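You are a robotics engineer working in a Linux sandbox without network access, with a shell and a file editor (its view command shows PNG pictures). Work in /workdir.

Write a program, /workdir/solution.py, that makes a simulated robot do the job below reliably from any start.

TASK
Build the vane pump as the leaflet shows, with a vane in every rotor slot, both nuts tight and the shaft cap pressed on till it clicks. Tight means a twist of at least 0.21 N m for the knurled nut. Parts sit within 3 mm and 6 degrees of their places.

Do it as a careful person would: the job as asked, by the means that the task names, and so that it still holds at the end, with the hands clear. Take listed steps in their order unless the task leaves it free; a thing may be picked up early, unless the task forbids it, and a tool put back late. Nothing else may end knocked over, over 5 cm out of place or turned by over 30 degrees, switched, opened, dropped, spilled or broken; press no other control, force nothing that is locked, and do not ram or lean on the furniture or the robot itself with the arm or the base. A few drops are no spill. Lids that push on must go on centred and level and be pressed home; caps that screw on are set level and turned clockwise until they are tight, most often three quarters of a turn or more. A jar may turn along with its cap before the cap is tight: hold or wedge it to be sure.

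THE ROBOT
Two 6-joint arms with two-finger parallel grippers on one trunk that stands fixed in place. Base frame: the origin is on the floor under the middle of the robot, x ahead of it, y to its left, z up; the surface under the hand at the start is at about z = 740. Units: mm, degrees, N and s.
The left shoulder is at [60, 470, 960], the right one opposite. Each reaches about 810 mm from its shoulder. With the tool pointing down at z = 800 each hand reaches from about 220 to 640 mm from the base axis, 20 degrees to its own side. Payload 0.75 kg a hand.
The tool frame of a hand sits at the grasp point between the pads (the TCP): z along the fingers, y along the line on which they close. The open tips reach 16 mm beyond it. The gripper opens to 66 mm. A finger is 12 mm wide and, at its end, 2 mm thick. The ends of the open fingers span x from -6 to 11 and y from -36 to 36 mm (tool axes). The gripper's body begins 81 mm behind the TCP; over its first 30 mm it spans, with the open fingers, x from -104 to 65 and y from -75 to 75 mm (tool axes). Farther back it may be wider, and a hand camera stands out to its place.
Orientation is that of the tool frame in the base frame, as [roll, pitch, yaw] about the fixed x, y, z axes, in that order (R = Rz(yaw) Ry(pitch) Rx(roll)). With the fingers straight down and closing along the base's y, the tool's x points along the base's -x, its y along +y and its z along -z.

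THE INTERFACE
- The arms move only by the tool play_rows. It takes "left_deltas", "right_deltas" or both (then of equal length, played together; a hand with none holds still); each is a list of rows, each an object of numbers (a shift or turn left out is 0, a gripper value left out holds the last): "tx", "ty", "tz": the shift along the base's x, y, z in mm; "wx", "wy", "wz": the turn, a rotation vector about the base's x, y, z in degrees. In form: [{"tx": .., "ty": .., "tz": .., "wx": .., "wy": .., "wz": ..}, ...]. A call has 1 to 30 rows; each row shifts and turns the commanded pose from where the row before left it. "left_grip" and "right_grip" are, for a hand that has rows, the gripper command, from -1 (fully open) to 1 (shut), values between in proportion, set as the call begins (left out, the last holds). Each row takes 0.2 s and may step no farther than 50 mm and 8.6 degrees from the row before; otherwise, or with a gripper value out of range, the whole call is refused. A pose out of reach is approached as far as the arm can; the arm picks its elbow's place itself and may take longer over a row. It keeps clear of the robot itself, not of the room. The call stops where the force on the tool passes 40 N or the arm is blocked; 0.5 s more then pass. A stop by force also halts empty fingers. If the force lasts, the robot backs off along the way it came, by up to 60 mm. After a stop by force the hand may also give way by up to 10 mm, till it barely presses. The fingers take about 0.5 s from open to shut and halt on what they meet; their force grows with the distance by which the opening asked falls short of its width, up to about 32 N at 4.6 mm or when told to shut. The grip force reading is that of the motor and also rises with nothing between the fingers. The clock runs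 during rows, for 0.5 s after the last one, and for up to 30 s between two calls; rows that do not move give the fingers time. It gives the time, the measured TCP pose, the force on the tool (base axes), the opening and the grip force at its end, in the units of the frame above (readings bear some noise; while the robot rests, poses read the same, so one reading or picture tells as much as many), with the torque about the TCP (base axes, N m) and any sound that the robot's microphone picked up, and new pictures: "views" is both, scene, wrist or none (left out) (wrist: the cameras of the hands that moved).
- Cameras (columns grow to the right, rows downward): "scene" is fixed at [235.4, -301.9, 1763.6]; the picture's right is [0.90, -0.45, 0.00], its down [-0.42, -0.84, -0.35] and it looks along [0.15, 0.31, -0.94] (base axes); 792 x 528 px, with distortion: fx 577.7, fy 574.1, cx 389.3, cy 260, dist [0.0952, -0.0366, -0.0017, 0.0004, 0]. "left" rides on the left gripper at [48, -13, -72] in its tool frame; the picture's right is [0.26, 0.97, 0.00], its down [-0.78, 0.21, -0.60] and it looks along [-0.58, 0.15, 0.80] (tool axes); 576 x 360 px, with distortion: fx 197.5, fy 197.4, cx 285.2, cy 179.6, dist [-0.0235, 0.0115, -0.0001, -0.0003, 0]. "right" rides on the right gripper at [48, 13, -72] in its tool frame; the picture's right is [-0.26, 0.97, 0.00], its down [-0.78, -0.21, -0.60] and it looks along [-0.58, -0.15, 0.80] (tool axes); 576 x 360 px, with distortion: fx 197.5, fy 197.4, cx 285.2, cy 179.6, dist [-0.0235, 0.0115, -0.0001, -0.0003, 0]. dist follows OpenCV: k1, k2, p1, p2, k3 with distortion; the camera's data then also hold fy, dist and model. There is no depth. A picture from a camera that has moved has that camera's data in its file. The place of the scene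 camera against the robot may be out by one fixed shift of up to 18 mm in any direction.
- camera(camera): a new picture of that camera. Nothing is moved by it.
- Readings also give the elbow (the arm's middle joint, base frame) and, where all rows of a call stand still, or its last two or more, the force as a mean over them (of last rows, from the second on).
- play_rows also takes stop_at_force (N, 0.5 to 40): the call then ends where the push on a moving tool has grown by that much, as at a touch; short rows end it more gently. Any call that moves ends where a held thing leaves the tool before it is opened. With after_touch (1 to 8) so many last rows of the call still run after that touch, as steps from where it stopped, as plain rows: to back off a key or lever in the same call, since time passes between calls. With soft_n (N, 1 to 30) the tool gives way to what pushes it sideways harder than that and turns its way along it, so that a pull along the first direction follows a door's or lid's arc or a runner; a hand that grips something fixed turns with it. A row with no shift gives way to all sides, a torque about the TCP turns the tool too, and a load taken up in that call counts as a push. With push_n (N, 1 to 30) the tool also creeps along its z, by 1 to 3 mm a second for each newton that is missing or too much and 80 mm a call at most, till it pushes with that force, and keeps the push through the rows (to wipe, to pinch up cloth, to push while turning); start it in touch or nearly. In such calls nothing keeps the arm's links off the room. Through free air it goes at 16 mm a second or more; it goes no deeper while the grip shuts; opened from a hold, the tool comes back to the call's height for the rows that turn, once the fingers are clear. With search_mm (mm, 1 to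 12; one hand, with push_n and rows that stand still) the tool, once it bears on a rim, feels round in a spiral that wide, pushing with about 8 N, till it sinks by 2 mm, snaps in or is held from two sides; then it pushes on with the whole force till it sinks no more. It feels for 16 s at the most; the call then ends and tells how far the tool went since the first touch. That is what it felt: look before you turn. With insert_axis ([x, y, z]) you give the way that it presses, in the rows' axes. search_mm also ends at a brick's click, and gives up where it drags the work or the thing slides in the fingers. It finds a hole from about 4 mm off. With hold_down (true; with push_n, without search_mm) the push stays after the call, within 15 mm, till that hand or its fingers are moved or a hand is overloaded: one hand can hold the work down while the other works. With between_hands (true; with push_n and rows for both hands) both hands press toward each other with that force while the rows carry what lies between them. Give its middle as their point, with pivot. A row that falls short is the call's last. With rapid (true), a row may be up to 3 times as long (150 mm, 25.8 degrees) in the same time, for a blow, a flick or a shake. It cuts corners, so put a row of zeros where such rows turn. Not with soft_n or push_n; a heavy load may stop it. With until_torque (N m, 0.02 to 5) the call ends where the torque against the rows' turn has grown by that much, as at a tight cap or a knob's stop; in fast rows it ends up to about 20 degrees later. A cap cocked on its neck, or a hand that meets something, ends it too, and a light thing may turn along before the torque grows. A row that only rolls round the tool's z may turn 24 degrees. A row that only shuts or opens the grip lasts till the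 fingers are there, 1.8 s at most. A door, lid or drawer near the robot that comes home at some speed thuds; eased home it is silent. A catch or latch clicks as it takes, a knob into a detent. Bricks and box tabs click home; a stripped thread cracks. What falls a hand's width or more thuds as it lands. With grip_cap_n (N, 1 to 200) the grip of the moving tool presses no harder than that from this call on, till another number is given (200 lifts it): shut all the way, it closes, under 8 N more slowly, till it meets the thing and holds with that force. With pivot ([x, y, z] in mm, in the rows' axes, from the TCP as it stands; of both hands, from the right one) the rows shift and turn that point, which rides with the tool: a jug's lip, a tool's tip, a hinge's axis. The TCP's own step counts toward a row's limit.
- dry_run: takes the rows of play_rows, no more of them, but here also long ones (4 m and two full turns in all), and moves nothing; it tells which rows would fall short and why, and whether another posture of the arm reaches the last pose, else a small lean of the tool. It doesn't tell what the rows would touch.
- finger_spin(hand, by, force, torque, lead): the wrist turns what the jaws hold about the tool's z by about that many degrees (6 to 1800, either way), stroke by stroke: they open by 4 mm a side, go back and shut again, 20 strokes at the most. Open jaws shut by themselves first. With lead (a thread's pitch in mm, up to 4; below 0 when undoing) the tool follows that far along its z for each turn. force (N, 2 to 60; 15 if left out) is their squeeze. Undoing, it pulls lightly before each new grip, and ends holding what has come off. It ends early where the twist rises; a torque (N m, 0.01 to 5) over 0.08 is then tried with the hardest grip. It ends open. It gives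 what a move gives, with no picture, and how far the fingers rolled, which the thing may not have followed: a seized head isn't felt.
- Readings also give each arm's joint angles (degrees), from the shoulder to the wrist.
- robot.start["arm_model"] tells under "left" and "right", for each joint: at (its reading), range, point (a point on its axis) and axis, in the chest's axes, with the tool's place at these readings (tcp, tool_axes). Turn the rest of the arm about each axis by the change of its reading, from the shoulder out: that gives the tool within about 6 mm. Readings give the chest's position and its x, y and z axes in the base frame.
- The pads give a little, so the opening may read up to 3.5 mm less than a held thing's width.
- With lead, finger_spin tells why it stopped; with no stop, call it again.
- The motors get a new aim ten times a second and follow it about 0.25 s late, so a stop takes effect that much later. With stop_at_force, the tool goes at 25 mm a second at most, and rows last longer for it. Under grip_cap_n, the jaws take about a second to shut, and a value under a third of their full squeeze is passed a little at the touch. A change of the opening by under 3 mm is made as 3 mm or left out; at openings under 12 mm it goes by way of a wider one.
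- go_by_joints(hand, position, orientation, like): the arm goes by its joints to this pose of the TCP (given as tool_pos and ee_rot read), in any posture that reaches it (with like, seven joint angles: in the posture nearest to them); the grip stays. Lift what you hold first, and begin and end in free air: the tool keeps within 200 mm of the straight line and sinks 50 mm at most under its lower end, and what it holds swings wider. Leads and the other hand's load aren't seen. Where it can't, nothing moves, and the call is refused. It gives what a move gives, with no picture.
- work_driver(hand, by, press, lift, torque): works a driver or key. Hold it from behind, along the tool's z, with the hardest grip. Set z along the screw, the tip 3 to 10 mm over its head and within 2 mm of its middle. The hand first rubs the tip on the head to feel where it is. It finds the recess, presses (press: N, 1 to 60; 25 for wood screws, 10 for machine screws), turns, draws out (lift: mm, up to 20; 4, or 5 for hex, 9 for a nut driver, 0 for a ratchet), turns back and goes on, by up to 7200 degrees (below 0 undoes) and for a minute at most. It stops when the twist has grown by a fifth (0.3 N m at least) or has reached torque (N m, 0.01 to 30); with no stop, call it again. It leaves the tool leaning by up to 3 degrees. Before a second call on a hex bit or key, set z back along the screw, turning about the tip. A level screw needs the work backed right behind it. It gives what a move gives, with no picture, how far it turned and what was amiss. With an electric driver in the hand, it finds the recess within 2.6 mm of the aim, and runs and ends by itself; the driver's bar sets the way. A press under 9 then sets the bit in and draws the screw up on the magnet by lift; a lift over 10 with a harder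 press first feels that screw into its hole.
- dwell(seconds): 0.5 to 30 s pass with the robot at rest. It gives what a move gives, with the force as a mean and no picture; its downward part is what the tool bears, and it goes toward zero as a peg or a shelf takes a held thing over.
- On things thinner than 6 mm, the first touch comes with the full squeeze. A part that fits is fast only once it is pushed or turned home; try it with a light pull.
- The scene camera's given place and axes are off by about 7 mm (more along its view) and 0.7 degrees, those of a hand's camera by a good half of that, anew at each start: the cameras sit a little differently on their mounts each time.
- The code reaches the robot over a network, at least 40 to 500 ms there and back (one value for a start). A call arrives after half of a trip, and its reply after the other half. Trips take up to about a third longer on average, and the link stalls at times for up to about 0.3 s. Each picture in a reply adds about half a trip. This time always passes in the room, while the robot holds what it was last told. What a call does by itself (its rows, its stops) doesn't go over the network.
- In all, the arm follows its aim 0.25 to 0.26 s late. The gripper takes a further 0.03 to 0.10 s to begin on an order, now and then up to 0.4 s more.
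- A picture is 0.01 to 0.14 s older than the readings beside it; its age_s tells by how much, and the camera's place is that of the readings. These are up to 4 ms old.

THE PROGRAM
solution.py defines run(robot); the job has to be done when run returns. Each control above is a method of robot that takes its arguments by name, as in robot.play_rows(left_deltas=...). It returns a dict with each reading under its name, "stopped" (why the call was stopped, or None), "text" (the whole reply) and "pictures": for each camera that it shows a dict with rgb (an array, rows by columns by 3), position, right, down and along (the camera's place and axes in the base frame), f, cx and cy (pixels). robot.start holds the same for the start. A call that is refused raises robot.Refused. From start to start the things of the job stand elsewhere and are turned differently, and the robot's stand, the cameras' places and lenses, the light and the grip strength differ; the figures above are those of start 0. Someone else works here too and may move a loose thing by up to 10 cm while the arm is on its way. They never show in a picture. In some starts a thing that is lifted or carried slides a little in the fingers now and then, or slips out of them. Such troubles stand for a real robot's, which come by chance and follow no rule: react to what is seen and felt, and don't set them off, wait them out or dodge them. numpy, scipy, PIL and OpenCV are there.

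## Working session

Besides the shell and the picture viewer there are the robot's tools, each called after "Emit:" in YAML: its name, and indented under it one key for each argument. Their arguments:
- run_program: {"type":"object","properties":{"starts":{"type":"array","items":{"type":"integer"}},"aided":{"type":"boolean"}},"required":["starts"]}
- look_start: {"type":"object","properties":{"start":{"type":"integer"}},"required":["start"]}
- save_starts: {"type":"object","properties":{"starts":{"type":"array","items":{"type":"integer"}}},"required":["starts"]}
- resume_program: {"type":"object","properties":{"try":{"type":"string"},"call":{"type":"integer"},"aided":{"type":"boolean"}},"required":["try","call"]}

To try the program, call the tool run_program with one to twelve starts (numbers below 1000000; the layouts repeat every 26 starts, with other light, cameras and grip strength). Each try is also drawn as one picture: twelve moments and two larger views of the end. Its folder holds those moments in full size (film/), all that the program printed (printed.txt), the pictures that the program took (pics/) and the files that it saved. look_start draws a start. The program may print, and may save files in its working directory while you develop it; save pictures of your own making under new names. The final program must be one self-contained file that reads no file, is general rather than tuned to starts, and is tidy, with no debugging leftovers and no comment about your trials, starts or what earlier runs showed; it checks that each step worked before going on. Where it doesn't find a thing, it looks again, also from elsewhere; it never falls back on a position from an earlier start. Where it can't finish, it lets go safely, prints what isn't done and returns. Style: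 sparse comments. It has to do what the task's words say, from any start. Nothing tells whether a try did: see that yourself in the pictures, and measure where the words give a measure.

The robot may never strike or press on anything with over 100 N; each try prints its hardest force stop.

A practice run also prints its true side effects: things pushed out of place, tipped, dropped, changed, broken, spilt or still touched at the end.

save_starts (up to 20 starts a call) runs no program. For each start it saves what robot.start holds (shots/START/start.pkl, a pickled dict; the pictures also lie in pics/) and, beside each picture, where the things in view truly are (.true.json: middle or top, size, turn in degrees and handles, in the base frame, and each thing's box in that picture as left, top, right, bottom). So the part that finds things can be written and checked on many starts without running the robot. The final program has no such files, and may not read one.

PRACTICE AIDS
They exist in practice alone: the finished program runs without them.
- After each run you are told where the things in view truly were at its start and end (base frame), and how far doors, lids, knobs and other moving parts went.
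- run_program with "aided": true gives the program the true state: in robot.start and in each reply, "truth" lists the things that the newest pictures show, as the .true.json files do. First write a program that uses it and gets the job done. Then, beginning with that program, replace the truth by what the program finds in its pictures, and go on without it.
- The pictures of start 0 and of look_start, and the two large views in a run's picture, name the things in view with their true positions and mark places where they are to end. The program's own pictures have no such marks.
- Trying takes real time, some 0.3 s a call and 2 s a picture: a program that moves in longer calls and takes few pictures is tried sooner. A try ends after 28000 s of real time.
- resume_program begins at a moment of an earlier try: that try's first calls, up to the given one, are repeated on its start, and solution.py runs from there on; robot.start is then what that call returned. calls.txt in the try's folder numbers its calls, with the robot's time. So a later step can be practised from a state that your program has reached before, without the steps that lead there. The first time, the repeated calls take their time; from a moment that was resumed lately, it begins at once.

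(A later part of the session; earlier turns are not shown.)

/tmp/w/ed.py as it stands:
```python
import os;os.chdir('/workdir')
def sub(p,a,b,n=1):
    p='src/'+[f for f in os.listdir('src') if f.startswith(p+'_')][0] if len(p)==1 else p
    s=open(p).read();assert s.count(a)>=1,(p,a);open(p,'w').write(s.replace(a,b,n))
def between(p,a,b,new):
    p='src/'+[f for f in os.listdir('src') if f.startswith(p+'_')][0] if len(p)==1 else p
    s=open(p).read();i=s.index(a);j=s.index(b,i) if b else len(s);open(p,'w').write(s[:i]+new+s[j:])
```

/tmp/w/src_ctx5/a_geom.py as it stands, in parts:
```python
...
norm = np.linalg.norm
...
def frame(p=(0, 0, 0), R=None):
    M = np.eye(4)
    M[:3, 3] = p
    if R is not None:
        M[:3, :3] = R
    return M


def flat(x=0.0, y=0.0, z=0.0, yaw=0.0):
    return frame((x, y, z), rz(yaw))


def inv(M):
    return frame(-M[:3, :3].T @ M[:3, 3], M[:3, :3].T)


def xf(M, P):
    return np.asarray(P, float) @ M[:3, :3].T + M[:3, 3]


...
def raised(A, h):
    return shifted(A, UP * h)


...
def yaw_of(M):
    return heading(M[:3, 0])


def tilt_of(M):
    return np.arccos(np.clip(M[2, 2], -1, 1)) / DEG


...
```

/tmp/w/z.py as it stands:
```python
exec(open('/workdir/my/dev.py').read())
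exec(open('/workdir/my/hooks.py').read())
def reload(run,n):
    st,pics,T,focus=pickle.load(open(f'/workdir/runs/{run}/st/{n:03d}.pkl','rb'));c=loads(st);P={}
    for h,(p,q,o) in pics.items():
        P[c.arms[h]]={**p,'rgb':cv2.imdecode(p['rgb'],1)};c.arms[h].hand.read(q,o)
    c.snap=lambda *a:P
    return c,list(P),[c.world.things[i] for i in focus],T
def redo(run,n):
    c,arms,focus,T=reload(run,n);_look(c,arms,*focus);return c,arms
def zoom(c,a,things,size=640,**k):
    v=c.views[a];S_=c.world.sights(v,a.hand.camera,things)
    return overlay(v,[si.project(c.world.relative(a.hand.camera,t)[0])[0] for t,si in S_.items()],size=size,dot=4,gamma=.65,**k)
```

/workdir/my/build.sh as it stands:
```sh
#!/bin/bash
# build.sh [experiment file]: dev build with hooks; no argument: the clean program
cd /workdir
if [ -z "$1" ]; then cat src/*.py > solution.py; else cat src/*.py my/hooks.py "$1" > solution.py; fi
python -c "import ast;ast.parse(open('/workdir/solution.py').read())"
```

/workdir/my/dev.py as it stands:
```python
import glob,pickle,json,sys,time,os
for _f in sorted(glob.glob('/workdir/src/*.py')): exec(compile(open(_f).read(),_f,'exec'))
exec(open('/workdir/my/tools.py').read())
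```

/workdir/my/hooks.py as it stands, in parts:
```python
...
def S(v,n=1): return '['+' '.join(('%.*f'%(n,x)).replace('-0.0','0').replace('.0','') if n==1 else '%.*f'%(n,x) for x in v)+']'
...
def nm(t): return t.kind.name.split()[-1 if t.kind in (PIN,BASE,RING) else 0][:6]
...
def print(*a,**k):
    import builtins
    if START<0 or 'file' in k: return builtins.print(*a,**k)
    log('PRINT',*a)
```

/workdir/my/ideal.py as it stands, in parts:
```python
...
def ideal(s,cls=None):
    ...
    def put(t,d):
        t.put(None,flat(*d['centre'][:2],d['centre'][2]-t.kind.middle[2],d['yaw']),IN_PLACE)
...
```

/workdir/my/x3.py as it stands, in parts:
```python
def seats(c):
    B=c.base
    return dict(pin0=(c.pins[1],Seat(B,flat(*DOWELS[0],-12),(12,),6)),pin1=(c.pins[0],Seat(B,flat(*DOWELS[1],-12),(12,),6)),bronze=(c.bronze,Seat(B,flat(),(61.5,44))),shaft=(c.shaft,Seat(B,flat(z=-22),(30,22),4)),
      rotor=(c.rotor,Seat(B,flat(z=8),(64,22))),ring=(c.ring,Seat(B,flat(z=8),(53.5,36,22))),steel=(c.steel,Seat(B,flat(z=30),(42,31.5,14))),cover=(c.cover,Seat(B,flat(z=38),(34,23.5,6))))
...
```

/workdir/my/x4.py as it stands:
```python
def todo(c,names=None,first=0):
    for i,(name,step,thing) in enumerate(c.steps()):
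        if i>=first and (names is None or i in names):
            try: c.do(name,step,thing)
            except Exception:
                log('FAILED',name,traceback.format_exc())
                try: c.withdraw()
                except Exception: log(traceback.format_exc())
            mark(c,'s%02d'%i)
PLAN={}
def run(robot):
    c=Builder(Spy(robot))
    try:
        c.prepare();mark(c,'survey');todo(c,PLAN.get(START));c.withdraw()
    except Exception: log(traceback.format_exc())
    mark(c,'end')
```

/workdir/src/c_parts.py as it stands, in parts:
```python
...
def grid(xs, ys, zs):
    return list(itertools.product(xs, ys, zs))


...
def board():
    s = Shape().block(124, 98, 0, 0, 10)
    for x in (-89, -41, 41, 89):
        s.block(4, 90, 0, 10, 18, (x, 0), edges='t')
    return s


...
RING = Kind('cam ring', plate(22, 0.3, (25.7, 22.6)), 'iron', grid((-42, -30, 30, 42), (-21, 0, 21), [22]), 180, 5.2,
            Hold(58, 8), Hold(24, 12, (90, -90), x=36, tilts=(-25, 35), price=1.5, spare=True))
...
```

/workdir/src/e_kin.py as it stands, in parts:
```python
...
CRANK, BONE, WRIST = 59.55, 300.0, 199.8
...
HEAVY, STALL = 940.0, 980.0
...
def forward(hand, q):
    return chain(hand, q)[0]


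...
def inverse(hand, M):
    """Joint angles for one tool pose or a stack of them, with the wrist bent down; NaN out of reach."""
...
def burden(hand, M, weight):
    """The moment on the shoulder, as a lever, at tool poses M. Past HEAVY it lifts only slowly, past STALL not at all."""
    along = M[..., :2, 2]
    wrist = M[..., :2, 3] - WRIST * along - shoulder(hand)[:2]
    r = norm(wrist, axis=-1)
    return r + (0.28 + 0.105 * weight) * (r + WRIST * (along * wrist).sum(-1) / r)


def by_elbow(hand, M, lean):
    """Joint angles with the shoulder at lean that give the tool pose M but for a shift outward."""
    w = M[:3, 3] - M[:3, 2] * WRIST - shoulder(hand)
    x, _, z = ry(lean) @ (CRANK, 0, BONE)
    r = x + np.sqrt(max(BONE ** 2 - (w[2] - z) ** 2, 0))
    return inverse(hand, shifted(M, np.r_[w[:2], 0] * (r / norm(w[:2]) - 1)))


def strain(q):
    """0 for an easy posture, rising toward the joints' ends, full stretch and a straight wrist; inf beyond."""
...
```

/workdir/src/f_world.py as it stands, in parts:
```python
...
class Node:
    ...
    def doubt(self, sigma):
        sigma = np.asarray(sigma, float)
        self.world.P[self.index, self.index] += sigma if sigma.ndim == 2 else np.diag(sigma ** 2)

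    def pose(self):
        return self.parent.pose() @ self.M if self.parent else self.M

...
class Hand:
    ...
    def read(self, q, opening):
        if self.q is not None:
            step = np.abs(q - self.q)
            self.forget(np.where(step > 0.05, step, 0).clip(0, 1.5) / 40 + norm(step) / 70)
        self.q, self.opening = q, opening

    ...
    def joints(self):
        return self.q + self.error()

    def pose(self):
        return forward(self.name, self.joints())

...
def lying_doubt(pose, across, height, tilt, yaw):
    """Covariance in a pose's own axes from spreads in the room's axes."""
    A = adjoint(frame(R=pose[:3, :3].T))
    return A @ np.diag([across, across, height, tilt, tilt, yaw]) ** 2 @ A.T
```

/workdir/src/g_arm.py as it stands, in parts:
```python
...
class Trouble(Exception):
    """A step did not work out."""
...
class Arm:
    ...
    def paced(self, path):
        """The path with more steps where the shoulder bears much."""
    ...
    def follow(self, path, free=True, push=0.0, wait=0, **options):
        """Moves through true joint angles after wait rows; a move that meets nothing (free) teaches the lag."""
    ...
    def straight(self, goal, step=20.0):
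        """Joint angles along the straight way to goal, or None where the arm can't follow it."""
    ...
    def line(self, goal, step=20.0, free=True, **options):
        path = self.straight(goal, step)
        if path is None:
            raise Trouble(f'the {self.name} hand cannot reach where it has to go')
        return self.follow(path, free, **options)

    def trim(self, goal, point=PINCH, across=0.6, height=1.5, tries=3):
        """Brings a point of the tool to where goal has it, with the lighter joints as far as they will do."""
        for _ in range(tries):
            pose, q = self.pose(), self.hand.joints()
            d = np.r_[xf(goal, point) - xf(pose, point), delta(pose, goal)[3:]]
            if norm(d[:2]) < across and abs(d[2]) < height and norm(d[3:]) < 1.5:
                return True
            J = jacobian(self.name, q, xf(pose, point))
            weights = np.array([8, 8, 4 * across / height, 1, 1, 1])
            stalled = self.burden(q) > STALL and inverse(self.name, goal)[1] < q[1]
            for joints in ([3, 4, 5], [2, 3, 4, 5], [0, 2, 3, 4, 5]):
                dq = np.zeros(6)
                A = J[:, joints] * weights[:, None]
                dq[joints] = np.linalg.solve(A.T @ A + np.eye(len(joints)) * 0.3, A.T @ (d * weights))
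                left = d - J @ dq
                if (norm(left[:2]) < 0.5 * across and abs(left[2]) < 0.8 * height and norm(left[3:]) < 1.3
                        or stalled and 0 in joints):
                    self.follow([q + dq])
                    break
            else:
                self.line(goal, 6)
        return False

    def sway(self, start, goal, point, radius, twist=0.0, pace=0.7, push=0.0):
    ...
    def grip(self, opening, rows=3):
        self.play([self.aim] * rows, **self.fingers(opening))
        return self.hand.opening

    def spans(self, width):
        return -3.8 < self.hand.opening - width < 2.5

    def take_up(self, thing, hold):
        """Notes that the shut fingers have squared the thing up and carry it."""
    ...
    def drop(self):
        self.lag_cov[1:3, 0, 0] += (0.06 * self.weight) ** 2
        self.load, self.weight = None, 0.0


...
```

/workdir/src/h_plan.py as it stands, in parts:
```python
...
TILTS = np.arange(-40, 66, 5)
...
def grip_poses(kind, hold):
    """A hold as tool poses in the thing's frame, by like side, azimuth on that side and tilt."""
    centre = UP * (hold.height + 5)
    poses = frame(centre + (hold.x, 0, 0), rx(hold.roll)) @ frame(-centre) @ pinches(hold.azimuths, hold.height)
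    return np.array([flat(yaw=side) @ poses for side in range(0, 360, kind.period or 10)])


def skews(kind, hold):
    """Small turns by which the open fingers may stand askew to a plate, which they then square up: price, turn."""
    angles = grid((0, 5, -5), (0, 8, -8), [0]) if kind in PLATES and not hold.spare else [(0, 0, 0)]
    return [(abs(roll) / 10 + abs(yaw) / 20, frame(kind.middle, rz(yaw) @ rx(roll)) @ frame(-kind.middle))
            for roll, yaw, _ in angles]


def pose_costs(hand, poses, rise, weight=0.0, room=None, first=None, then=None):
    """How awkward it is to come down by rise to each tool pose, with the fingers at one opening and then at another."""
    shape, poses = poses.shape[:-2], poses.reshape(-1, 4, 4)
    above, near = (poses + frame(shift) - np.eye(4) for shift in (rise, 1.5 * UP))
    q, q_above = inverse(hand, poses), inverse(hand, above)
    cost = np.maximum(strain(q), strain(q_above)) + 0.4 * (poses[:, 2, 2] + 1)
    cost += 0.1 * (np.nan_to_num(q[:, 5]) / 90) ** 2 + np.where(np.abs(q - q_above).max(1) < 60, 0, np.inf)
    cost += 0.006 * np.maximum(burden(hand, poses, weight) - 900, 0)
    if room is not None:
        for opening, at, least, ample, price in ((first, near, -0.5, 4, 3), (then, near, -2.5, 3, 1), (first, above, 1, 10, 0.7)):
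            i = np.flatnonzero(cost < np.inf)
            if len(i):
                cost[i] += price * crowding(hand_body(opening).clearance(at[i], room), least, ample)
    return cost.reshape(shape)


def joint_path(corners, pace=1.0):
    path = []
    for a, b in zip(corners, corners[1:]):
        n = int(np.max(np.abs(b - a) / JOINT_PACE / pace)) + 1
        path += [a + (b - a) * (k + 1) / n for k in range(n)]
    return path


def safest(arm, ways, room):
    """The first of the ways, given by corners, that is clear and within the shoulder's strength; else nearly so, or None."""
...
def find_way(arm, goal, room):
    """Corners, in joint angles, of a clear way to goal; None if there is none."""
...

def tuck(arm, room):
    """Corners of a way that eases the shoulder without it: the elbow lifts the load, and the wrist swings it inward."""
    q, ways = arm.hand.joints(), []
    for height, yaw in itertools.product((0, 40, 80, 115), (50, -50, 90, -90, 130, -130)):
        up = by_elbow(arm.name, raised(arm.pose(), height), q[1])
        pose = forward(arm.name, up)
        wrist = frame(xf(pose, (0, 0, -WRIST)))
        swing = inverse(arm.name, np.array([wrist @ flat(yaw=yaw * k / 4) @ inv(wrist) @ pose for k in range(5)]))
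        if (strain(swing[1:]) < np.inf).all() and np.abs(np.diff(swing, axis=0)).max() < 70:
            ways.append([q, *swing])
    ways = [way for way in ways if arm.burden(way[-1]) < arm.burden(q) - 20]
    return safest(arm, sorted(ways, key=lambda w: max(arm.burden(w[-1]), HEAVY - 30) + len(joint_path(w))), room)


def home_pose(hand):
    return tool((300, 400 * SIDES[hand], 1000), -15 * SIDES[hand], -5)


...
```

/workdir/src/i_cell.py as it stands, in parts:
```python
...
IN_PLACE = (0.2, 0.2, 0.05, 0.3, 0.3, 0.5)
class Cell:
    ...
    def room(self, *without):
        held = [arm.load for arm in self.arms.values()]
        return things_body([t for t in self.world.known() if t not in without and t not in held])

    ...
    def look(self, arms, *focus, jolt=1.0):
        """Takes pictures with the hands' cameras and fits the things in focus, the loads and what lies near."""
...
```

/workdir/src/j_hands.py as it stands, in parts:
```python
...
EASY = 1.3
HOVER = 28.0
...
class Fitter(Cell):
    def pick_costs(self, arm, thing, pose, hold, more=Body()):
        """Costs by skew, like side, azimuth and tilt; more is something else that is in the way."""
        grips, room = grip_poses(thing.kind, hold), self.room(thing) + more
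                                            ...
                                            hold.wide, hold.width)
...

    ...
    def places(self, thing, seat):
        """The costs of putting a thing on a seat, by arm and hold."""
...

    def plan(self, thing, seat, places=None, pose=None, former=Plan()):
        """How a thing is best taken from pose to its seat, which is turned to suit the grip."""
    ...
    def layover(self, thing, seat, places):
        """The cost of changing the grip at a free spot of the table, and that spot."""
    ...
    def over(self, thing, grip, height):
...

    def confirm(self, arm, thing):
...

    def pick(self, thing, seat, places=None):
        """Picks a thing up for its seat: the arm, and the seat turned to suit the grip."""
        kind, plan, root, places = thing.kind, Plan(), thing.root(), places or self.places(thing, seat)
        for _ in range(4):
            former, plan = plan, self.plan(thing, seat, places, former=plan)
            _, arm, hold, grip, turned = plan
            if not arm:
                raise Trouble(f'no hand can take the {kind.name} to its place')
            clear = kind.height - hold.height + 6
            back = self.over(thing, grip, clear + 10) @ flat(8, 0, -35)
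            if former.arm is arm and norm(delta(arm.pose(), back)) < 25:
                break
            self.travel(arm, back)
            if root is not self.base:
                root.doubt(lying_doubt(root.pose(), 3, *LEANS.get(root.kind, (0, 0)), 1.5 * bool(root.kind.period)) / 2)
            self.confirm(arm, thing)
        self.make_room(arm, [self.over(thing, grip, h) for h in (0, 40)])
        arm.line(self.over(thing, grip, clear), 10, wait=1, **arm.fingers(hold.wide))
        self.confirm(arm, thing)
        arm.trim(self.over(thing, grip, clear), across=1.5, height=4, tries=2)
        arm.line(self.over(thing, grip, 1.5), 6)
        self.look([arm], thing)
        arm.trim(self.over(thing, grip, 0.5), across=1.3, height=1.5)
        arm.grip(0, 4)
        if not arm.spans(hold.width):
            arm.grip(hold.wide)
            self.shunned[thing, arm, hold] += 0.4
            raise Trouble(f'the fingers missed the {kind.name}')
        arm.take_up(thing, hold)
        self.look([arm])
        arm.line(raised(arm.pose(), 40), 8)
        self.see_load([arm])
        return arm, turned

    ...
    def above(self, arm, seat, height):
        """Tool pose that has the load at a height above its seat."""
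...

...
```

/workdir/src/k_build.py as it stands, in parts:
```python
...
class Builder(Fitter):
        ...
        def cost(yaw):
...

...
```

```bash
cd /workdir; cat > /tmp/w/e2.py <<'E'
exec(open('/tmp/w/ed.py').read())
sub('g',"across=0.6, height=1.5, tries=3):","across=0.6, height=1.5, tries=3, free=True):")
sub('g',"                    self.follow([q + dq])\n","                    self.follow([q + dq], free)\n")
sub('g',"                self.line(goal, 6)\n        return False\n","                self.line(goal, 6, free)\n")
sub('g',"and norm(d[3:]) < 1.5:\n                return True\n","and norm(d[3:]) < 1.5:\n                return\n")
between('j',"        self.confirm(arm, thing)\n        arm.trim(self.over(thing, grip, clear), across=1.5","        arm.take_up(thing, hold)","""        arrived = self.reach_round(arm, thing, grip, clear)
        if arrived:
            arm.grip(0, 4)
        if not arrived or not arm.spans(hold.width):
            arm.grip(hold.wide)
            self.shunned[thing, arm, hold] += 0.4
            raise Trouble(f'the fingers missed the {kind.name}')
""")
sub('j',"    def pick(self, thing, seat, places=None):",'''    def reach_round(self, arm, thing, grip, clear):
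        """Lowers the open fingers round a thing, starting over whenever one of them lands on it."""
        for _ in range(3):
            self.confirm(arm, thing)
            arm.line(self.over(thing, grip, clear - 3), 3)
            arm.trim(self.over(thing, grip, clear - 3), across=1.2, height=3)
            arm.line(self.over(thing, grip, 1.5), 5, free=False)
            self.look([arm], thing)
            arm.trim(self.over(thing, grip, 0.5), across=1.3, tries=2, free=False)
            if (arm.pose() - self.over(thing, grip, 0))[2, 3] < 3.5:
                return True
            arm.line(self.over(thing, grip, clear + 3), 4, free=False)
            thing.doubt(lying_doubt(thing.pose(), 1.5, 0, 0, 1.5 * bool(thing.kind.period)))
        return False

    def pick(self, thing, seat, places=None):''')
E
python /tmp/w/e2.py; my/build.sh my/x4.py
cat > /tmp/w/heavy.py <<'E'
exec(open('/tmp/w/z.py').read());exec(open('/workdir/my/ideal.py').read())
def log(*a): pass
for s in [int(a) for a in sys.argv[1:]]:
  c=ideal(s,Builder);o='%2d %s '%(s,S(c.base.M[:2,3],0))
  for t in (*c.pins,c.bronze,c.shaft,c.rotor,c.ring,c.steel):
    seat=c.seats[t]
    if t.kind.weight>3 and t.known:
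      pl=c.places(t,seat);p=c.plan(t,seat,pl);legs=[(t.M,seat)]
      if p.cost>EASY:
        d,spot=c.layover(t,seat,pl)
        if d+.6<p.cost: legs=[(t.M,spot),(spot.M,seat)]
      o+=nm(t)[:2]+': '
      for M,se in legs:
        t.M=M;p=c.plan(t,se);arm=p.arm
        if not arm: o+='NONE ';continue
        for a in c.arms.values(): a.hand.q=inverse(a.name,home_pose(a.name))
        arm.hand.q=inverse(arm.name,t.pose()@p.grip);arm.hand.opening=p.hold.width;arm.asked=0;arm.take_up(t,p.hold)
        o+='%s%d c%.1f u%d'%(arm.name[0],t.kind.holds.index(p.hold),p.cost,arm.burden(arm.hand.q))
        path=arm.straight(raised(arm.pose(),40),8)
        if path is None: o+=' NOLIFT'
        else: arm.hand.q=path[-1]
        t0=time.time()
        if arm.burden(arm.hand.q)>HEAVY+10:
            w=tuck(arm,c.room())
            if w: arm.hand.q=w[-1];o+=' tuck u%d'%arm.burden(w[-1])
            else: o+=' NOTUCK u%d'%arm.burden(arm.hand.q)
        goal=c.above(arm,p.seat,p.seat.entries[0]+HOVER);w=find_way(arm,goal,c.room())
        if w is None: o+=' NOWAY'
        else:
            path=np.array([w[0]]+joint_path(w,.4));u=np.array([arm.burden(q) for q in path[1:]]);up=-np.diff(path[:,1]).clip(None,0)
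            o+=' n%d/%d'%(len(w),len(arm.paced(joint_path(w))))+(' slow%.1f'%(up@(u>HEAVY)) if up@(u>HEAVY)>.1 else '')+(' STALL%.1f'%(up@(u>STALL)) if up@(u>STALL)>.1 else '')+' ->u%d'%u[-1]
        o+=' %.0fs'%(time.time()-t0)*(time.time()-t0>1.5)+' | ';arm.drop();t.put(None,M,IN_PLACE)
    t.put(seat.parent,seat.M,IN_PLACE)
  print(o,flush=True)
E
(python /tmp/w/heavy.py 0 1 2 3 4 5 6 7 8 9 10 11 12 > /tmp/w/h1.txt 2>&1 &) ; python /tmp/w/heavy.py 13 14 15 16 17 18 19 20 21 22 23 24 25 > /tmp/w/h2.txt 2>&1; sleep 20; cat /tmp/w/h1.txt /tmp/w/h2.txt
```

```text
 0 [481 0] br: l0 c1.0 u724 n3/12 ->u932 | ri: l0 c1.4 u829 n4/27 ->u1049 | st: l0 c0.8 u857 n4/9 ->u912 | 
 1 [476 96] br: l0 c0.5 u722 n3/11 ->u892 | ri: l0 c1.1 u969 tuck u904 n3/15 ->u902 | st: l0 c0.5 u861 n3/10 ->u875 | 
 2 [530 50] br: l0 c1.1 u586 n3/19 ->u943 | ri: l0 c1.3 u854 n3/27 ->u1070 | st: l0 c0.9 u733 n4/12 ->u923 | 
 3 [481 -9] br: l0 c1.0 u757 n3/14 ->u943 | ri: l0 c1.5 u734 n3/39 ->u1061 | st: l0 c0.9 u906 n4/10 ->u923 | 
 4 [528 -58] br: l0 c0.4 u854 n3/12 ->u757 | r0 c1.3 u831 n3/10 ->u933 | ri: l0 c0.1 u893 n2/14 ->u850 | r0 c1.3 u899 n3/14 ->u1049 | st: l0 c1.7 u946 n3/35 slow1.6 ->u768 | r0 c1.2 u885 n3/28 ->u914 | 
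 5 [479 102] br: l0 c0.5 u627 n3/14 ->u891 | ri: l0 c0.8 u622 n3/31 ->u972 | st: l0 c0.5 u778 n4/9 ->u873 | 
 6 [480 100] br: l0 c0.4 u687 n3/12 ->u895 | ri: l0 c0.8 u521 n4/35 ->u942 | st: l0 c0.5 u825 n3/8 ->u877 | 
 7 [530 -50] br: l0 c0.4 u863 n2/7 ->u882 | r0 c1.3 u814 n3/13 ->u943 | ri: l0 c0.4 u648 n3/23 ->u895 | r0 c1.4 u878 n3/19 ->u1070 | st: l0 c1.9 u842 n4/20 ->u998 | 
 8 [479 85] br: l0 c0.5 u619 n3/14 ->u911 | ri: l0 c0.8 u702 n4/32 ->u1018 | st: l0 c0.5 u756 n3/11 ->u893 | 
 9 [476 1] br: l0 c1.0 u593 n3/15 ->u925 | ri: l0 c1.4 u497 n3/39 ->u1065 | st: l0 c0.8 u741 n3/10 ->u905 | 
10 [481 -105] br: l0 c0.4 u850 n2/7 ->u772 | r0 c0.7 u876 n3/11 ->u891 | ri: l0 c0.3 u598 n2/22 ->u850 | r0 c0.6 u899 n3/10 ->u930 | st: l0 c1.8 u840 n3/19 ->u1003 | 
11 [478 103] br: l0 c0.5 u672 n3/13 ->u888 | ri: l0 c0.7 u544 n4/31 ->u934 | st: l0 c0.5 u820 n4/10 ->u871 | 
12 [478 -103] br: l0 c0.4 u886 n3/8 ->u759 | r0 c0.7 u881 n3/10 ->u888 | ri: l0 c0.1 u775 n2/14 ->u850 | r0 c0.6 u899 n3/10 ->u925 | st: l0 c2.8 u937 n4/21 slow1.1 STALL0.3 ->u1009 | 
13 [481 49] br: l0 c0.7 u658 n3/14 ->u914 | ri: l1 c2.8 u1079 tuck u992 NOWAY 3s | l0 c0.9 u875 n3/16 ->u1025 | st: l0 c0.6 u787 n4/10 ->u895 | 
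14 [530 100] br: l0 c0.7 u792 n3/10 ->u926 | ri: l0 c1.0 u750 n3/33 ->u1038 | st: l0 c0.8 u929 n3/7 ->u907 | 
15 [476 -7] br: l0 c1.0 u725 n3/12 ->u935 | ri: l0 c0.1 u909 n2/3 ->u850 | r0 c1.2 u899 n3/13 ->u1034 | st: l0 c0.8 u847 n3/9 ->u915 | 
16 [479 49] br: l0 c0.7 u624 n3/14 ->u913 | ri: l0 c1.4 u467 n3/43 ->u1002 | st: l0 c0.6 u747 n4/11 ->u895 | 
17 [529 -1] br: l0 c1.5 u648 n3/34 ->u994 | ri: l0 c2.3 u845 n4/55 ->u1097 | st: l0 c1.4 u762 n3/17 ->u955 | 
18 [477 -56] br: r0 c1.1 u993 tuck u913 n4/14 ->u900 | ri: l0 c2.0 u484 n4/58 ->u1119 | st: r0 c1.2 u986 tuck u914 n3/10 ->u849 | 
19 [480 -55] br: l0 c1.4 u737 n3/27 ->u994 | ri: l0 c3.2 u1086 tuck u1082 NOWAY 3s | st: l0 c1.3 u881 n3/11 slow0.6 ->u973 | 
20 [476 -110] br: r0 c1.1 u964 tuck u897 n3/10 ->u813 | ri: l0 c0.3 u643 n2/18 ->u897 | r0 c0.5 u875 n4/14 ->u947 | st: l0 c0.5 u895 n3/14 ->u864 | r0 c0.8 u693 n3/11 ->u861 | 
21 [530 0] br: l0 c1.5 u658 n3/32 ->u993 | ri: l0 c2.8 u932 n4/66 ->u1088 2s | st: l0 c1.4 u780 n3/14 ->u954 | 
22 [482 94] br: l0 c0.5 u788 n3/9 ->u904 | ri: l0 c0.6 u888 n3/24 slow1.5 ->u963 | st: l0 c0.5 u917 n4/9 ->u886 | 
23 [481 1] br: l0 c1.0 u780 n3/11 ->u933 | ri: l0 c1.3 u840 n4/32 ->u1049 | st: l0 c0.9 u922 n4/10 ->u913 | 
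24 [481 -11] br: l0 c1.1 u719 n4/17 ->u947 | ri: l0 c2.0 u743 n4/33 ->u1082 | st: l0 c0.9 u873 n4/11 ->u927 | 
25 [483 -56] br: l0 c1.5 u752 n3/31 ->u1001 | ri: l0 c0.8 u781 n2/6 ->u850 | r0 c0.9 u899 n4/15 ->u983 | st: l0 c1.3 u839 n3/10 ->u960 | 
```

```bash
cd /workdir; cat > /tmp/w/heavy2.py <<'E'
exec(open('/tmp/w/z.py').read());exec(open('/workdir/my/ideal.py').read())
def log(*a): pass
for s in (13,19,21):
  c=ideal(s,Builder);t=c.ring
  for x in (*c.pins,c.bronze,c.shaft,c.rotor): x.put(c.base,c.seats[x].M,IN_PLACE)
  print(s,'base',S(c.base.M[:2,3]),'ring',S(t.M[:3,3]),'yaw %.0f tilt %.0f'%(yaw_of(t.M),tilt_of(t.M)),'board',S(c.board.M[:2,3]),'cover',S(c.cover.M[:2,3]))
  for hold in RING.holds:
    arm=c.arms['left'];cost=c.pick_costs(arm,t,t.M,hold)
    for idx in np.argsort(cost,axis=None)[:400:1]:
      i=np.unravel_index(idx,cost.shape)
      if cost[i]==np.inf or i[0]!=0: continue
      g=t.M@skews(RING,hold)[i[0]][1]@grip_poses(RING,hold)[i[1:]];q=inverse('left',g)
      print('  hold',hold.width,i[1:3],'tilt',TILTS[i[3]],'c%.1f'%cost[i],'u%d'%burden('left',g,5.2),S(q,0))
E
python /tmp/w/heavy2.py | sed 's/np.int64//g'
```

```text
13 base [480.9 48.7] ring [566 87 749.5] yaw 51 tilt 12 board [484.7 350.6] cover [407 453]
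  hold 24 ((0), (1)) tilt 40 c1.0 u1061 [30 53 66 20 32 -21]
  hold 24 ((0), (1)) tilt 45 c1.1 u1045 [30 51 72 28 24 -29]
  hold 24 ((0), (1)) tilt 35 c1.1 u1079 [30 56 59 16 41 -16]
  hold 24 ((0), (1)) tilt 30 c1.2 u1097 [31 59 51 13 51 -13]
  hold 24 ((0), (0)) tilt -40 c1.4 u1052 [30 53 68 21 31 158]
  hold 24 ((0), (1)) tilt 50 c1.4 u1029 [30 50 77 43 17 -44]
  hold 24 ((0), (1)) tilt 65 c1.7 u989 [30 50 88 139 18 -139]
  hold 24 ((0), (1)) tilt 25 c1.7 u1115 [31 64 39 11 62 -11]
  hold 24 ((0), (0)) tilt -35 c1.8 u1068 [30 55 62 16 40 163]
  hold 24 ((0), (1)) tilt 55 c1.9 u1015 [30 50 81 73 12 -73]
  hold 24 ((0), (0)) tilt -30 c2.2 u1086 [30 58 54 13 49 166]
  hold 24 ((0), (0)) tilt -25 c2.6 u1104 [31 62 43 11 60 169]
19 base [480.1 -54.9] ring [556 36 750.5] yaw 164 tilt 13 board [522.4 258.2] cover [631 339]
  hold 58 ((1), (0)) tilt 35 c1.3 u1108 [42 59 53 -7 41 33]
  hold 58 ((0), (0)) tilt -40 c1.4 u1085 [43 56 62 -14 32 -139]
  hold 58 ((1), (0)) tilt 30 c1.5 u1124 [41 62 44 -2 51 29]
  hold 58 ((0), (0)) tilt -35 c1.5 u1099 [42 58 55 -7 40 -146]
  hold 58 ((0), (0)) tilt -30 c1.6 u1115 [42 61 47 -2 49 -151]
  hold 58 ((0), (0)) tilt -25 c2.4 u1130 [41 66 37 1 59 -153]
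  hold 58 ((1), (0)) tilt 45 c2.7 u1079 [44 55 65 -23 26 50]
  hold 58 ((1), (0)) tilt 40 c2.8 u1093 [43 56 60 -13 33 40]
  hold 58 ((1), (0)) tilt 25 c2.9 u1140 [40 68 32 1 62 26]
  hold 58 ((1), (0)) tilt 50 c2.9 u1066 [45 54 70 -39 21 66]
  hold 58 ((1), (0)) tilt 55 c3.3 u1054 [46 53 73 -62 18 89]
  hold 58 ((1), (0)) tilt 60 c3.7 u1043 [47 54 76 -86 19 113]
  hold 58 ((1), (0)) tilt 65 c3.9 u1034 [48 54 78 -105 23 132]
21 base [530 0] ring [483 55 761.3] yaw -165 tilt 17 board [463.9 251.9] cover [584 329]
  hold 24 ((0), (0)) tilt 10 c0.4 u954 [48 42 85 -0 29 -29]
  hold 24 ((0), (0)) tilt 5 c0.5 u971 [49 44 80 -5 36 -24]
  hold 24 ((0), (0)) tilt 15 c0.5 u939 [47 41 89 8 21 -37]
  hold 24 ((0), (0)) tilt 0 c0.5 u987 [50 46 74 -8 44 -21]
  hold 24 ((0), (1)) tilt -10 c0.6 u946 [47 41 86 0 28 151]
  hold 24 ((0), (0)) tilt -5 c0.6 u1004 [51 49 68 -10 53 -19]
  hold 24 ((1), (1)) tilt 45 c0.7 u939 [32 45 94 110 31 -147]
  hold 24 ((0), (1)) tilt -5 c0.7 u961 [49 43 81 -5 35 156]
  hold 24 ((0), (0)) tilt 40 c0.7 u876 [41 41 104 126 24 -159]
  hold 24 ((1), (0)) tilt -35 c0.7 u951 [34 43 91 86 21 57]
  hold 24 ((1), (1)) tilt 15 c0.7 u1005 [40 45 77 12 30 -47]
  hold 24 ((0), (0)) tilt -10 c0.7 u1021 [51 52 61 -12 61 -18]
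  hold 24 ((1), (1)) tilt 40 c0.7 u947 [33 44 92 100 25 -136]
  hold 24 ((1), (1)) tilt 20 c0.8 u991 [38 44 82 24 24 -59]
  hold 24 ((0), (1)) tilt -15 c0.8 u931 [46 40 91 9 20 142]
  hold 24 ((1), (1)) tilt 10 c0.8 u1019 [41 46 73 5 37 -39]
  hold 24 ((1), (1)) tilt 50 c0.8 u932 [31 47 95 116 37 -154]
  hold 24 ((1), (1)) tilt 5 c0.8 u1034 [42 49 67 -1 44 -34]
  hold 24 ((0), (0)) tilt -15 c0.8 u1038 [52 57 52 -13 70 -18]
  hold 24 ((1), (0)) tilt -15 c0.9 u997 [39 44 79 13 29 132]
  hold 24 ((0), (1)) tilt 0 c0.9 u978 [49 45 76 -8 43 159]
  hold 24 ((1), (0)) tilt -20 c0.9 u984 [38 43 83 26 24 119]
  hold 24 ((1), (1)) tilt 35 c0.9 u956 [35 43 91 84 21 -120]
  hold 24 ((1), (0)) tilt -30 c0.9 u961 [35 43 89 66 19 78]
  hold 24 ((1), (1)) tilt 25 c0.9 u978 [37 43 85 42 21 -77]
  hold 24 ((1), (1)) tilt 0 c0.9 u1050 [43 51 61 -5 52 -30]
  hold 24 ((0), (0)) tilt 20 c0.9 u925 [46 40 93 23 15 -53]
  hold 24 ((1), (0)) tilt -10 c0.9 u1011 [40 46 74 5 36 140]
  hold 24 ((1), (0)) tilt -25 c0.9 u972 [37 43 86 44 20 101]
  hold 24 ((1), (1)) tilt 30 c1.0 u967 [36 43 88 63 19 -99]
  hold 24 ((0), (0)) tilt 35 c1.0 u887 [42 40 102 115 18 -147]
  hold 24 ((0), (0)) tilt 45 c1.0 u867 [39 42 105 131 31 -165]
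  hold 24 ((1), (1)) tilt -5 c1.0 u1065 [44 55 53 -8 60 -28]
  hold 24 ((0), (1)) tilt 5 c1.0 u994 [50 48 70 -10 51 161]
  hold 24 ((1), (0)) tilt -5 c1.0 u1025 [42 48 69 -1 43 146]
  hold 24 ((0), (1)) tilt -30 c1.0 u892 [43 40 100 96 13 52]
  hold 24 ((0), (1)) tilt -20 c1.1 u917 [45 40 94 26 14 124]
  hold 24 ((0), (0)) tilt -20 c1.1 u1056 [53 62 42 -14 80 -18]
  hold 24 ((1), (0)) tilt 0 c1.1 u1040 [43 50 63 -5 51 149]
  hold 24 ((0), (1)) tilt 10 c1.2 u1011 [51 51 63 -12 60 162]
  hold 24 ((1), (0)) tilt 5 c1.2 u1056 [44 54 56 -8 59 152]
  hold 24 ((0), (0)) tilt 30 c1.2 u898 [43 39 100 92 13 -123]
  hold 24 ((1), (1)) tilt -10 c1.3 u1081 [45 60 44 -10 70 -27]
  hold 24 ((0), (1)) tilt 15 c1.4 u1028 [52 55 55 -13 68 162]
  hold 24 ((0), (1)) tilt 20 c1.5 u1045 [53 60 46 -14 78 162]
  hold 24 ((0), (1)) tilt 25 c2.6 u1063 [53 67 33 -16 89 161]
  hold 24 ((1), (0)) tilt 10 c2.9 u1072 [45 58 47 -10 68 153]
  hold 24 ((0), (0)) tilt 50 c4.0 u859 [38 44 106 134 38 -170]
```

Emit:
look_start:
  start: 19

```text
time: 0.0
left_tool_pos: [341.6, 87.3, 1004.3]
left_ee_rot: [179.3, -0.6, 179.7]
left_force: [0.1, -0.1, -0.2]
left_moment: [-0.03, -0.01, 0.0]
left_opening: 66.0
left_gripper_force: 0.1
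left_joint angles: [53.6, 24.4, 0.0, 66.5, 0.1, 90.1, 53.3]
left_elbow: [166.1, 326.1, 1209.1]
right_tool_pos: [296.0, -193.2, 1119.2]
right_ee_rot: [-179.4, -0.4, -179.9]
right_force: [0.7, 0.2, 0.4]
right_moment: [-0.01, 0.01, 0.02]
right_opening: 66.0
right_gripper_force: 0.0
right_joint angles: [49.6, 2.6, 0.0, 75.5, -0.1, 102.7, 49.4]
right_elbow: [107.0, -414.1, 1257.0]
chest position: [-0.0, 0.0, 960.1]
chest axes: [[1.0, -0.0002, 0.0], [0.0002, 1.0, 0.0], [0.0, 0.0, 1.0]]
pictures: runs/028_start19/pics/000_scene.png, runs/028_start19/pics/000_right.png, runs/028_start19/pics/000_left.png
```

View /workdir/runs/028_start19/pics/000_scene.png

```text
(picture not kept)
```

```bash
cd /workdir; cat > /tmp/w/e3.py <<'E'
exec(open('/tmp/w/ed.py').read())
between('h',"def tuck(arm, room):","def home_pose",'''def tuck(arm, room):
    """Corners of a way that eases the shoulder without it: the elbow lifts the load, and the wrist swings it inward."""
    q, ways = arm.hand.joints(), []
    for height, aside, yaw in grid((0, 35, 65, 90), (0, 10, -10, 20, -20), (50, -50, 90, -90, 130, -130, 165, -165)):
        up = by_elbow(arm.name, raised(arm.pose(), height), q[1])
        pose = forward(arm.name, up + (aside, 0, 0, 0, 0, 0))
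        wrist = frame(xf(pose, (0, 0, -WRIST)))
        poses = np.array([wrist @ flat(yaw=yaw * k / 4) @ inv(wrist) @ pose for k in range(5)])
        way = np.vstack([q, up, inverse(arm.name, poses), by_elbow(arm.name, raised(poses[-1], -height), q[1])])
        ways += [list(w) for w in (way[:-1], way) if (strain(w[1:]) < np.inf).all() and np.abs(np.diff(w, axis=0)).max() < 70
                 and arm.burden(w[-1]) < arm.burden(q) - 20]
    return safest(arm, sorted(ways, key=lambda w: max(arm.burden(w[-1]), HEAVY - 30) + len(joint_path(w))), room)


''')
sub('h',"    cost += 0.006 * np.maximum(burden(hand, poses, weight) - 900, 0)\n","    cost += np.interp(burden(hand, poses, weight), (900, 1050, 1150), (0, 0.9, 3.5))\n")
E
python /tmp/w/e3.py; (python /tmp/w/heavy.py 1 17 18 20 21 24 > /tmp/w/h1.txt 2>&1 &) ; python /tmp/w/heavy.py 13 19 7 2  > /tmp/w/h2.txt 2>&1; sleep 20; cat /tmp/w/h1.txt /tmp/w/h2.txt
```

```text
 1 [476 96] br: l0 c0.5 u722 n3/11 ->u892 | ri: l0 c1.1 u969 tuck u900 n3/15 ->u902 | st: l0 c0.5 u861 n3/10 ->u875 | 
17 [529 -1] br: l0 c1.5 u648 n3/34 ->u994 | ri: l0 c3.3 u845 n4/55 ->u1097 | st: l0 c1.4 u762 n3/17 ->u955 | 
18 [477 -56] br: r0 c1.1 u993 tuck u913 n4/14 ->u900 | ri: l0 c1.2 u482 n4/34 ->u1045 | r0 c0.9 u707 n3/20 ->u998 | st: r0 c1.2 u986 tuck u902 n3/10 ->u849 | 
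20 [476 -110] br: r0 c1.1 u964 tuck u897 n3/10 ->u813 | ri: l0 c0.3 u643 n2/18 ->u897 | r0 c0.5 u875 n4/14 ->u947 | st: l0 c0.5 u895 n3/14 ->u864 | r0 c0.8 u693 n3/11 ->u861 | 
13 [481 49] br: l0 c0.7 u658 n3/14 ->u914 | ri: l1 c3.4 u1079 tuck u971 n4/56 slow4.9 ->u821 | l0 c0.9 u875 n3/16 ->u1025 | st: l0 c0.6 u787 n4/10 ->u895 | 
19 [480 -55] br: l0 c1.4 u737 n3/27 ->u994 | ri: l0 c4.2 u1023 tuck u913 n5/66 ->u1072 8s | st: l0 c1.3 u881 n3/11 slow0.6 ->u973 | 
 7 [530 -50] br: l0 c0.4 u863 n2/7 ->u882 | r0 c1.3 u814 n3/13 ->u943 | ri: l0 c0.4 u648 n3/23 ->u895 | r0 c1.4 u862 n3/14 ->u1050 | st: l0 c1.9 u842 n4/20 ->u998 | 
 2 [530 50] br: l0 c1.1 u586 n3/19 ->u943 | ri: l0 c1.3 u826 n3/20 ->u1050 | st: l0 c0.9 u733 n4/12 ->u923 | 
```

```bash
cd /workdir; sed -i 's/^PLAN=.*/PLAN={123:[2,5],30:[0]}/' my/x4.py; my/build.sh my/x4.py
```

```text
(no output)
```

Emit:
run_program:
  starts: [123,30]
  aided: true

```text
start 123: the program ran to its end; ended at 333 s after 151 calls; force stops 0; side effects: none; picture: runs/029_start123/film.png
truly, at the start (base frame, mm): bronze wear plate middle [466.0, 197.0, 762.0], turned -94.0 degrees; cam ring middle [556.0, 36.0, 759.0], turned 165.0 degrees; steel port plate middle [570.0, 190.0, 762.0], turned -94.0 degrees; pump cover middle [631.0, 339.0, 764.0], turned -53.0 degrees; dowel pin middle [603.0, -165.0, 778.0], turned -77.0 degrees; dowel pin middle [612.0, -204.0, 778.0], turned -77.0 degrees; pump shaft middle [623.0, -252.0, 791.0], turned -77.0 degrees; slotted rotor middle [633.0, -322.0, 777.0], turned -77.0 degrees; pump vane middle [523.0, -183.0, 770.0], turned 13.0 degrees; pump vane middle [531.0, -218.0, 770.0], turned 13.0 degrees; pump vane middle [539.0, -253.0, 770.0], turned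 13.0 degrees; pump vane middle [547.0, -288.0, 770.0], turned 13.0 degrees; pump vane middle [555.0, -323.0, 770.0], turned 13.0 degrees; pump vane middle [563.0, -358.0, 770.0], turned 13.0 degrees; knurled nut middle [273.0, -17.0, 751.0], turned 19.0 degrees; knurled nut middle [355.0, -340.0, 751.0], turned -79.0 degrees
truly, at the end (base frame, mm): bronze wear plate middle [480.0, -51.0, 806.0], turned -90.0 degrees; cam ring middle [480.0, -50.0, 821.0], turned 90.0 degrees; steel port plate middle [570.0, 190.0, 762.0], turned -94.0 degrees; pump cover middle [631.0, 339.0, 764.0], turned -53.0 degrees; dowel pin middle [603.0, -165.0, 778.0], turned -77.0 degrees; dowel pin middle [612.0, -204.0, 778.0], turned -77.0 degrees; pump shaft middle [623.0, -252.0, 791.0], turned -77.0 degrees; slotted rotor middle [633.0, -322.0, 777.0], turned -77.0 degrees; pump vane middle [523.0, -183.0, 770.0], turned 13.0 degrees; pump vane middle [531.0, -218.0, 770.0], turned 13.0 degrees; pump vane middle [539.0, -253.0, 770.0], turned 13.0 degrees; pump vane middle [547.0, -288.0, 770.0], turned 13.0 degrees; pump vane middle [555.0, -323.0, 770.0], turned 13.0 degrees; pump vane middle [563.0, -358.0, 770.0], turned 13.0 degrees; knurled nut middle [273.0, -17.0, 751.0], turned 19.0 degrees; knurled nut middle [355.0, -340.0, 751.0], turned -79.0 degrees

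start 30: the program ran to its end; ended at 106 s after 57 calls; force stops 0; side effects: none; picture: runs/029_start30/film.png
truly, at the start (base frame, mm): bronze wear plate middle [516.0, 200.0, 762.0], turned -97.0 degrees; cam ring middle [407.0, 115.0, 751.0], turned 24.0 degrees; steel port plate middle [620.0, 188.0, 762.0], turned -97.0 degrees; pump cover middle [658.0, 385.0, 758.0], turned -159.0 degrees; dowel pin middle [604.0, -185.0, 778.0], turned -89.0 degrees; dowel pin middle [605.0, -225.0, 778.0], turned -89.0 degrees; pump shaft middle [605.0, -275.0, 791.0], turned -89.0 degrees; slotted rotor middle [600.0, -345.0, 777.0], turned -89.0 degrees; pump vane middle [522.0, -186.0, 770.0], turned 1.0 degrees; pump vane middle [523.0, -222.0, 770.0], turned 1.0 degrees; pump vane middle [523.0, -258.0, 770.0], turned 1.0 degrees; pump vane middle [524.0, -294.0, 770.0], turned 1.0 degrees; pump vane middle [524.0, -330.0, 770.0], turned 1.0 degrees; pump vane middle [525.0, -366.0, 770.0], turned 1.0 degrees; knurled nut middle [385.0, -79.0, 751.0], turned -137.0 degrees; knurled nut middle [509.0, 69.0, 751.0], turned 136.0 degrees
truly, at the end (base frame, mm): bronze wear plate middle [516.0, 200.0, 762.0], turned -97.0 degrees; cam ring middle [407.0, 115.0, 751.0], turned 24.0 degrees; steel port plate middle [620.0, 188.0, 762.0], turned -97.0 degrees; dowel pin middle [543.0, -15.0, 818.0], turned -55.0 degrees; dowel pin middle [605.0, -225.0, 778.0], turned -89.0 degrees; pump shaft middle [605.0, -275.0, 791.0], turned -89.0 degrees; slotted rotor middle [600.0, -345.0, 777.0], turned -89.0 degrees; pump vane middle [522.0, -186.0, 770.0], turned 1.0 degrees; pump vane middle [523.0, -222.0, 770.0], turned 1.0 degrees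; pump vane middle [523.0, -258.0, 770.0], turned 1.0 degrees; pump vane middle [524.0, -294.0, 770.0], turned 1.0 degrees; pump vane middle [524.0, -330.0, 770.0], turned 1.0 degrees; pump vane middle [525.0, -366.0, 770.0], turned 1.0 degrees; knurled nut middle [385.0, -79.0, 751.0], turned -137.0 degrees; knurled nut middle [509.0, 69.0, 751.0], turned 136.0 degrees; shaft cap middle [457.0, -441.0, 748.0], turned -106.0 degrees
```

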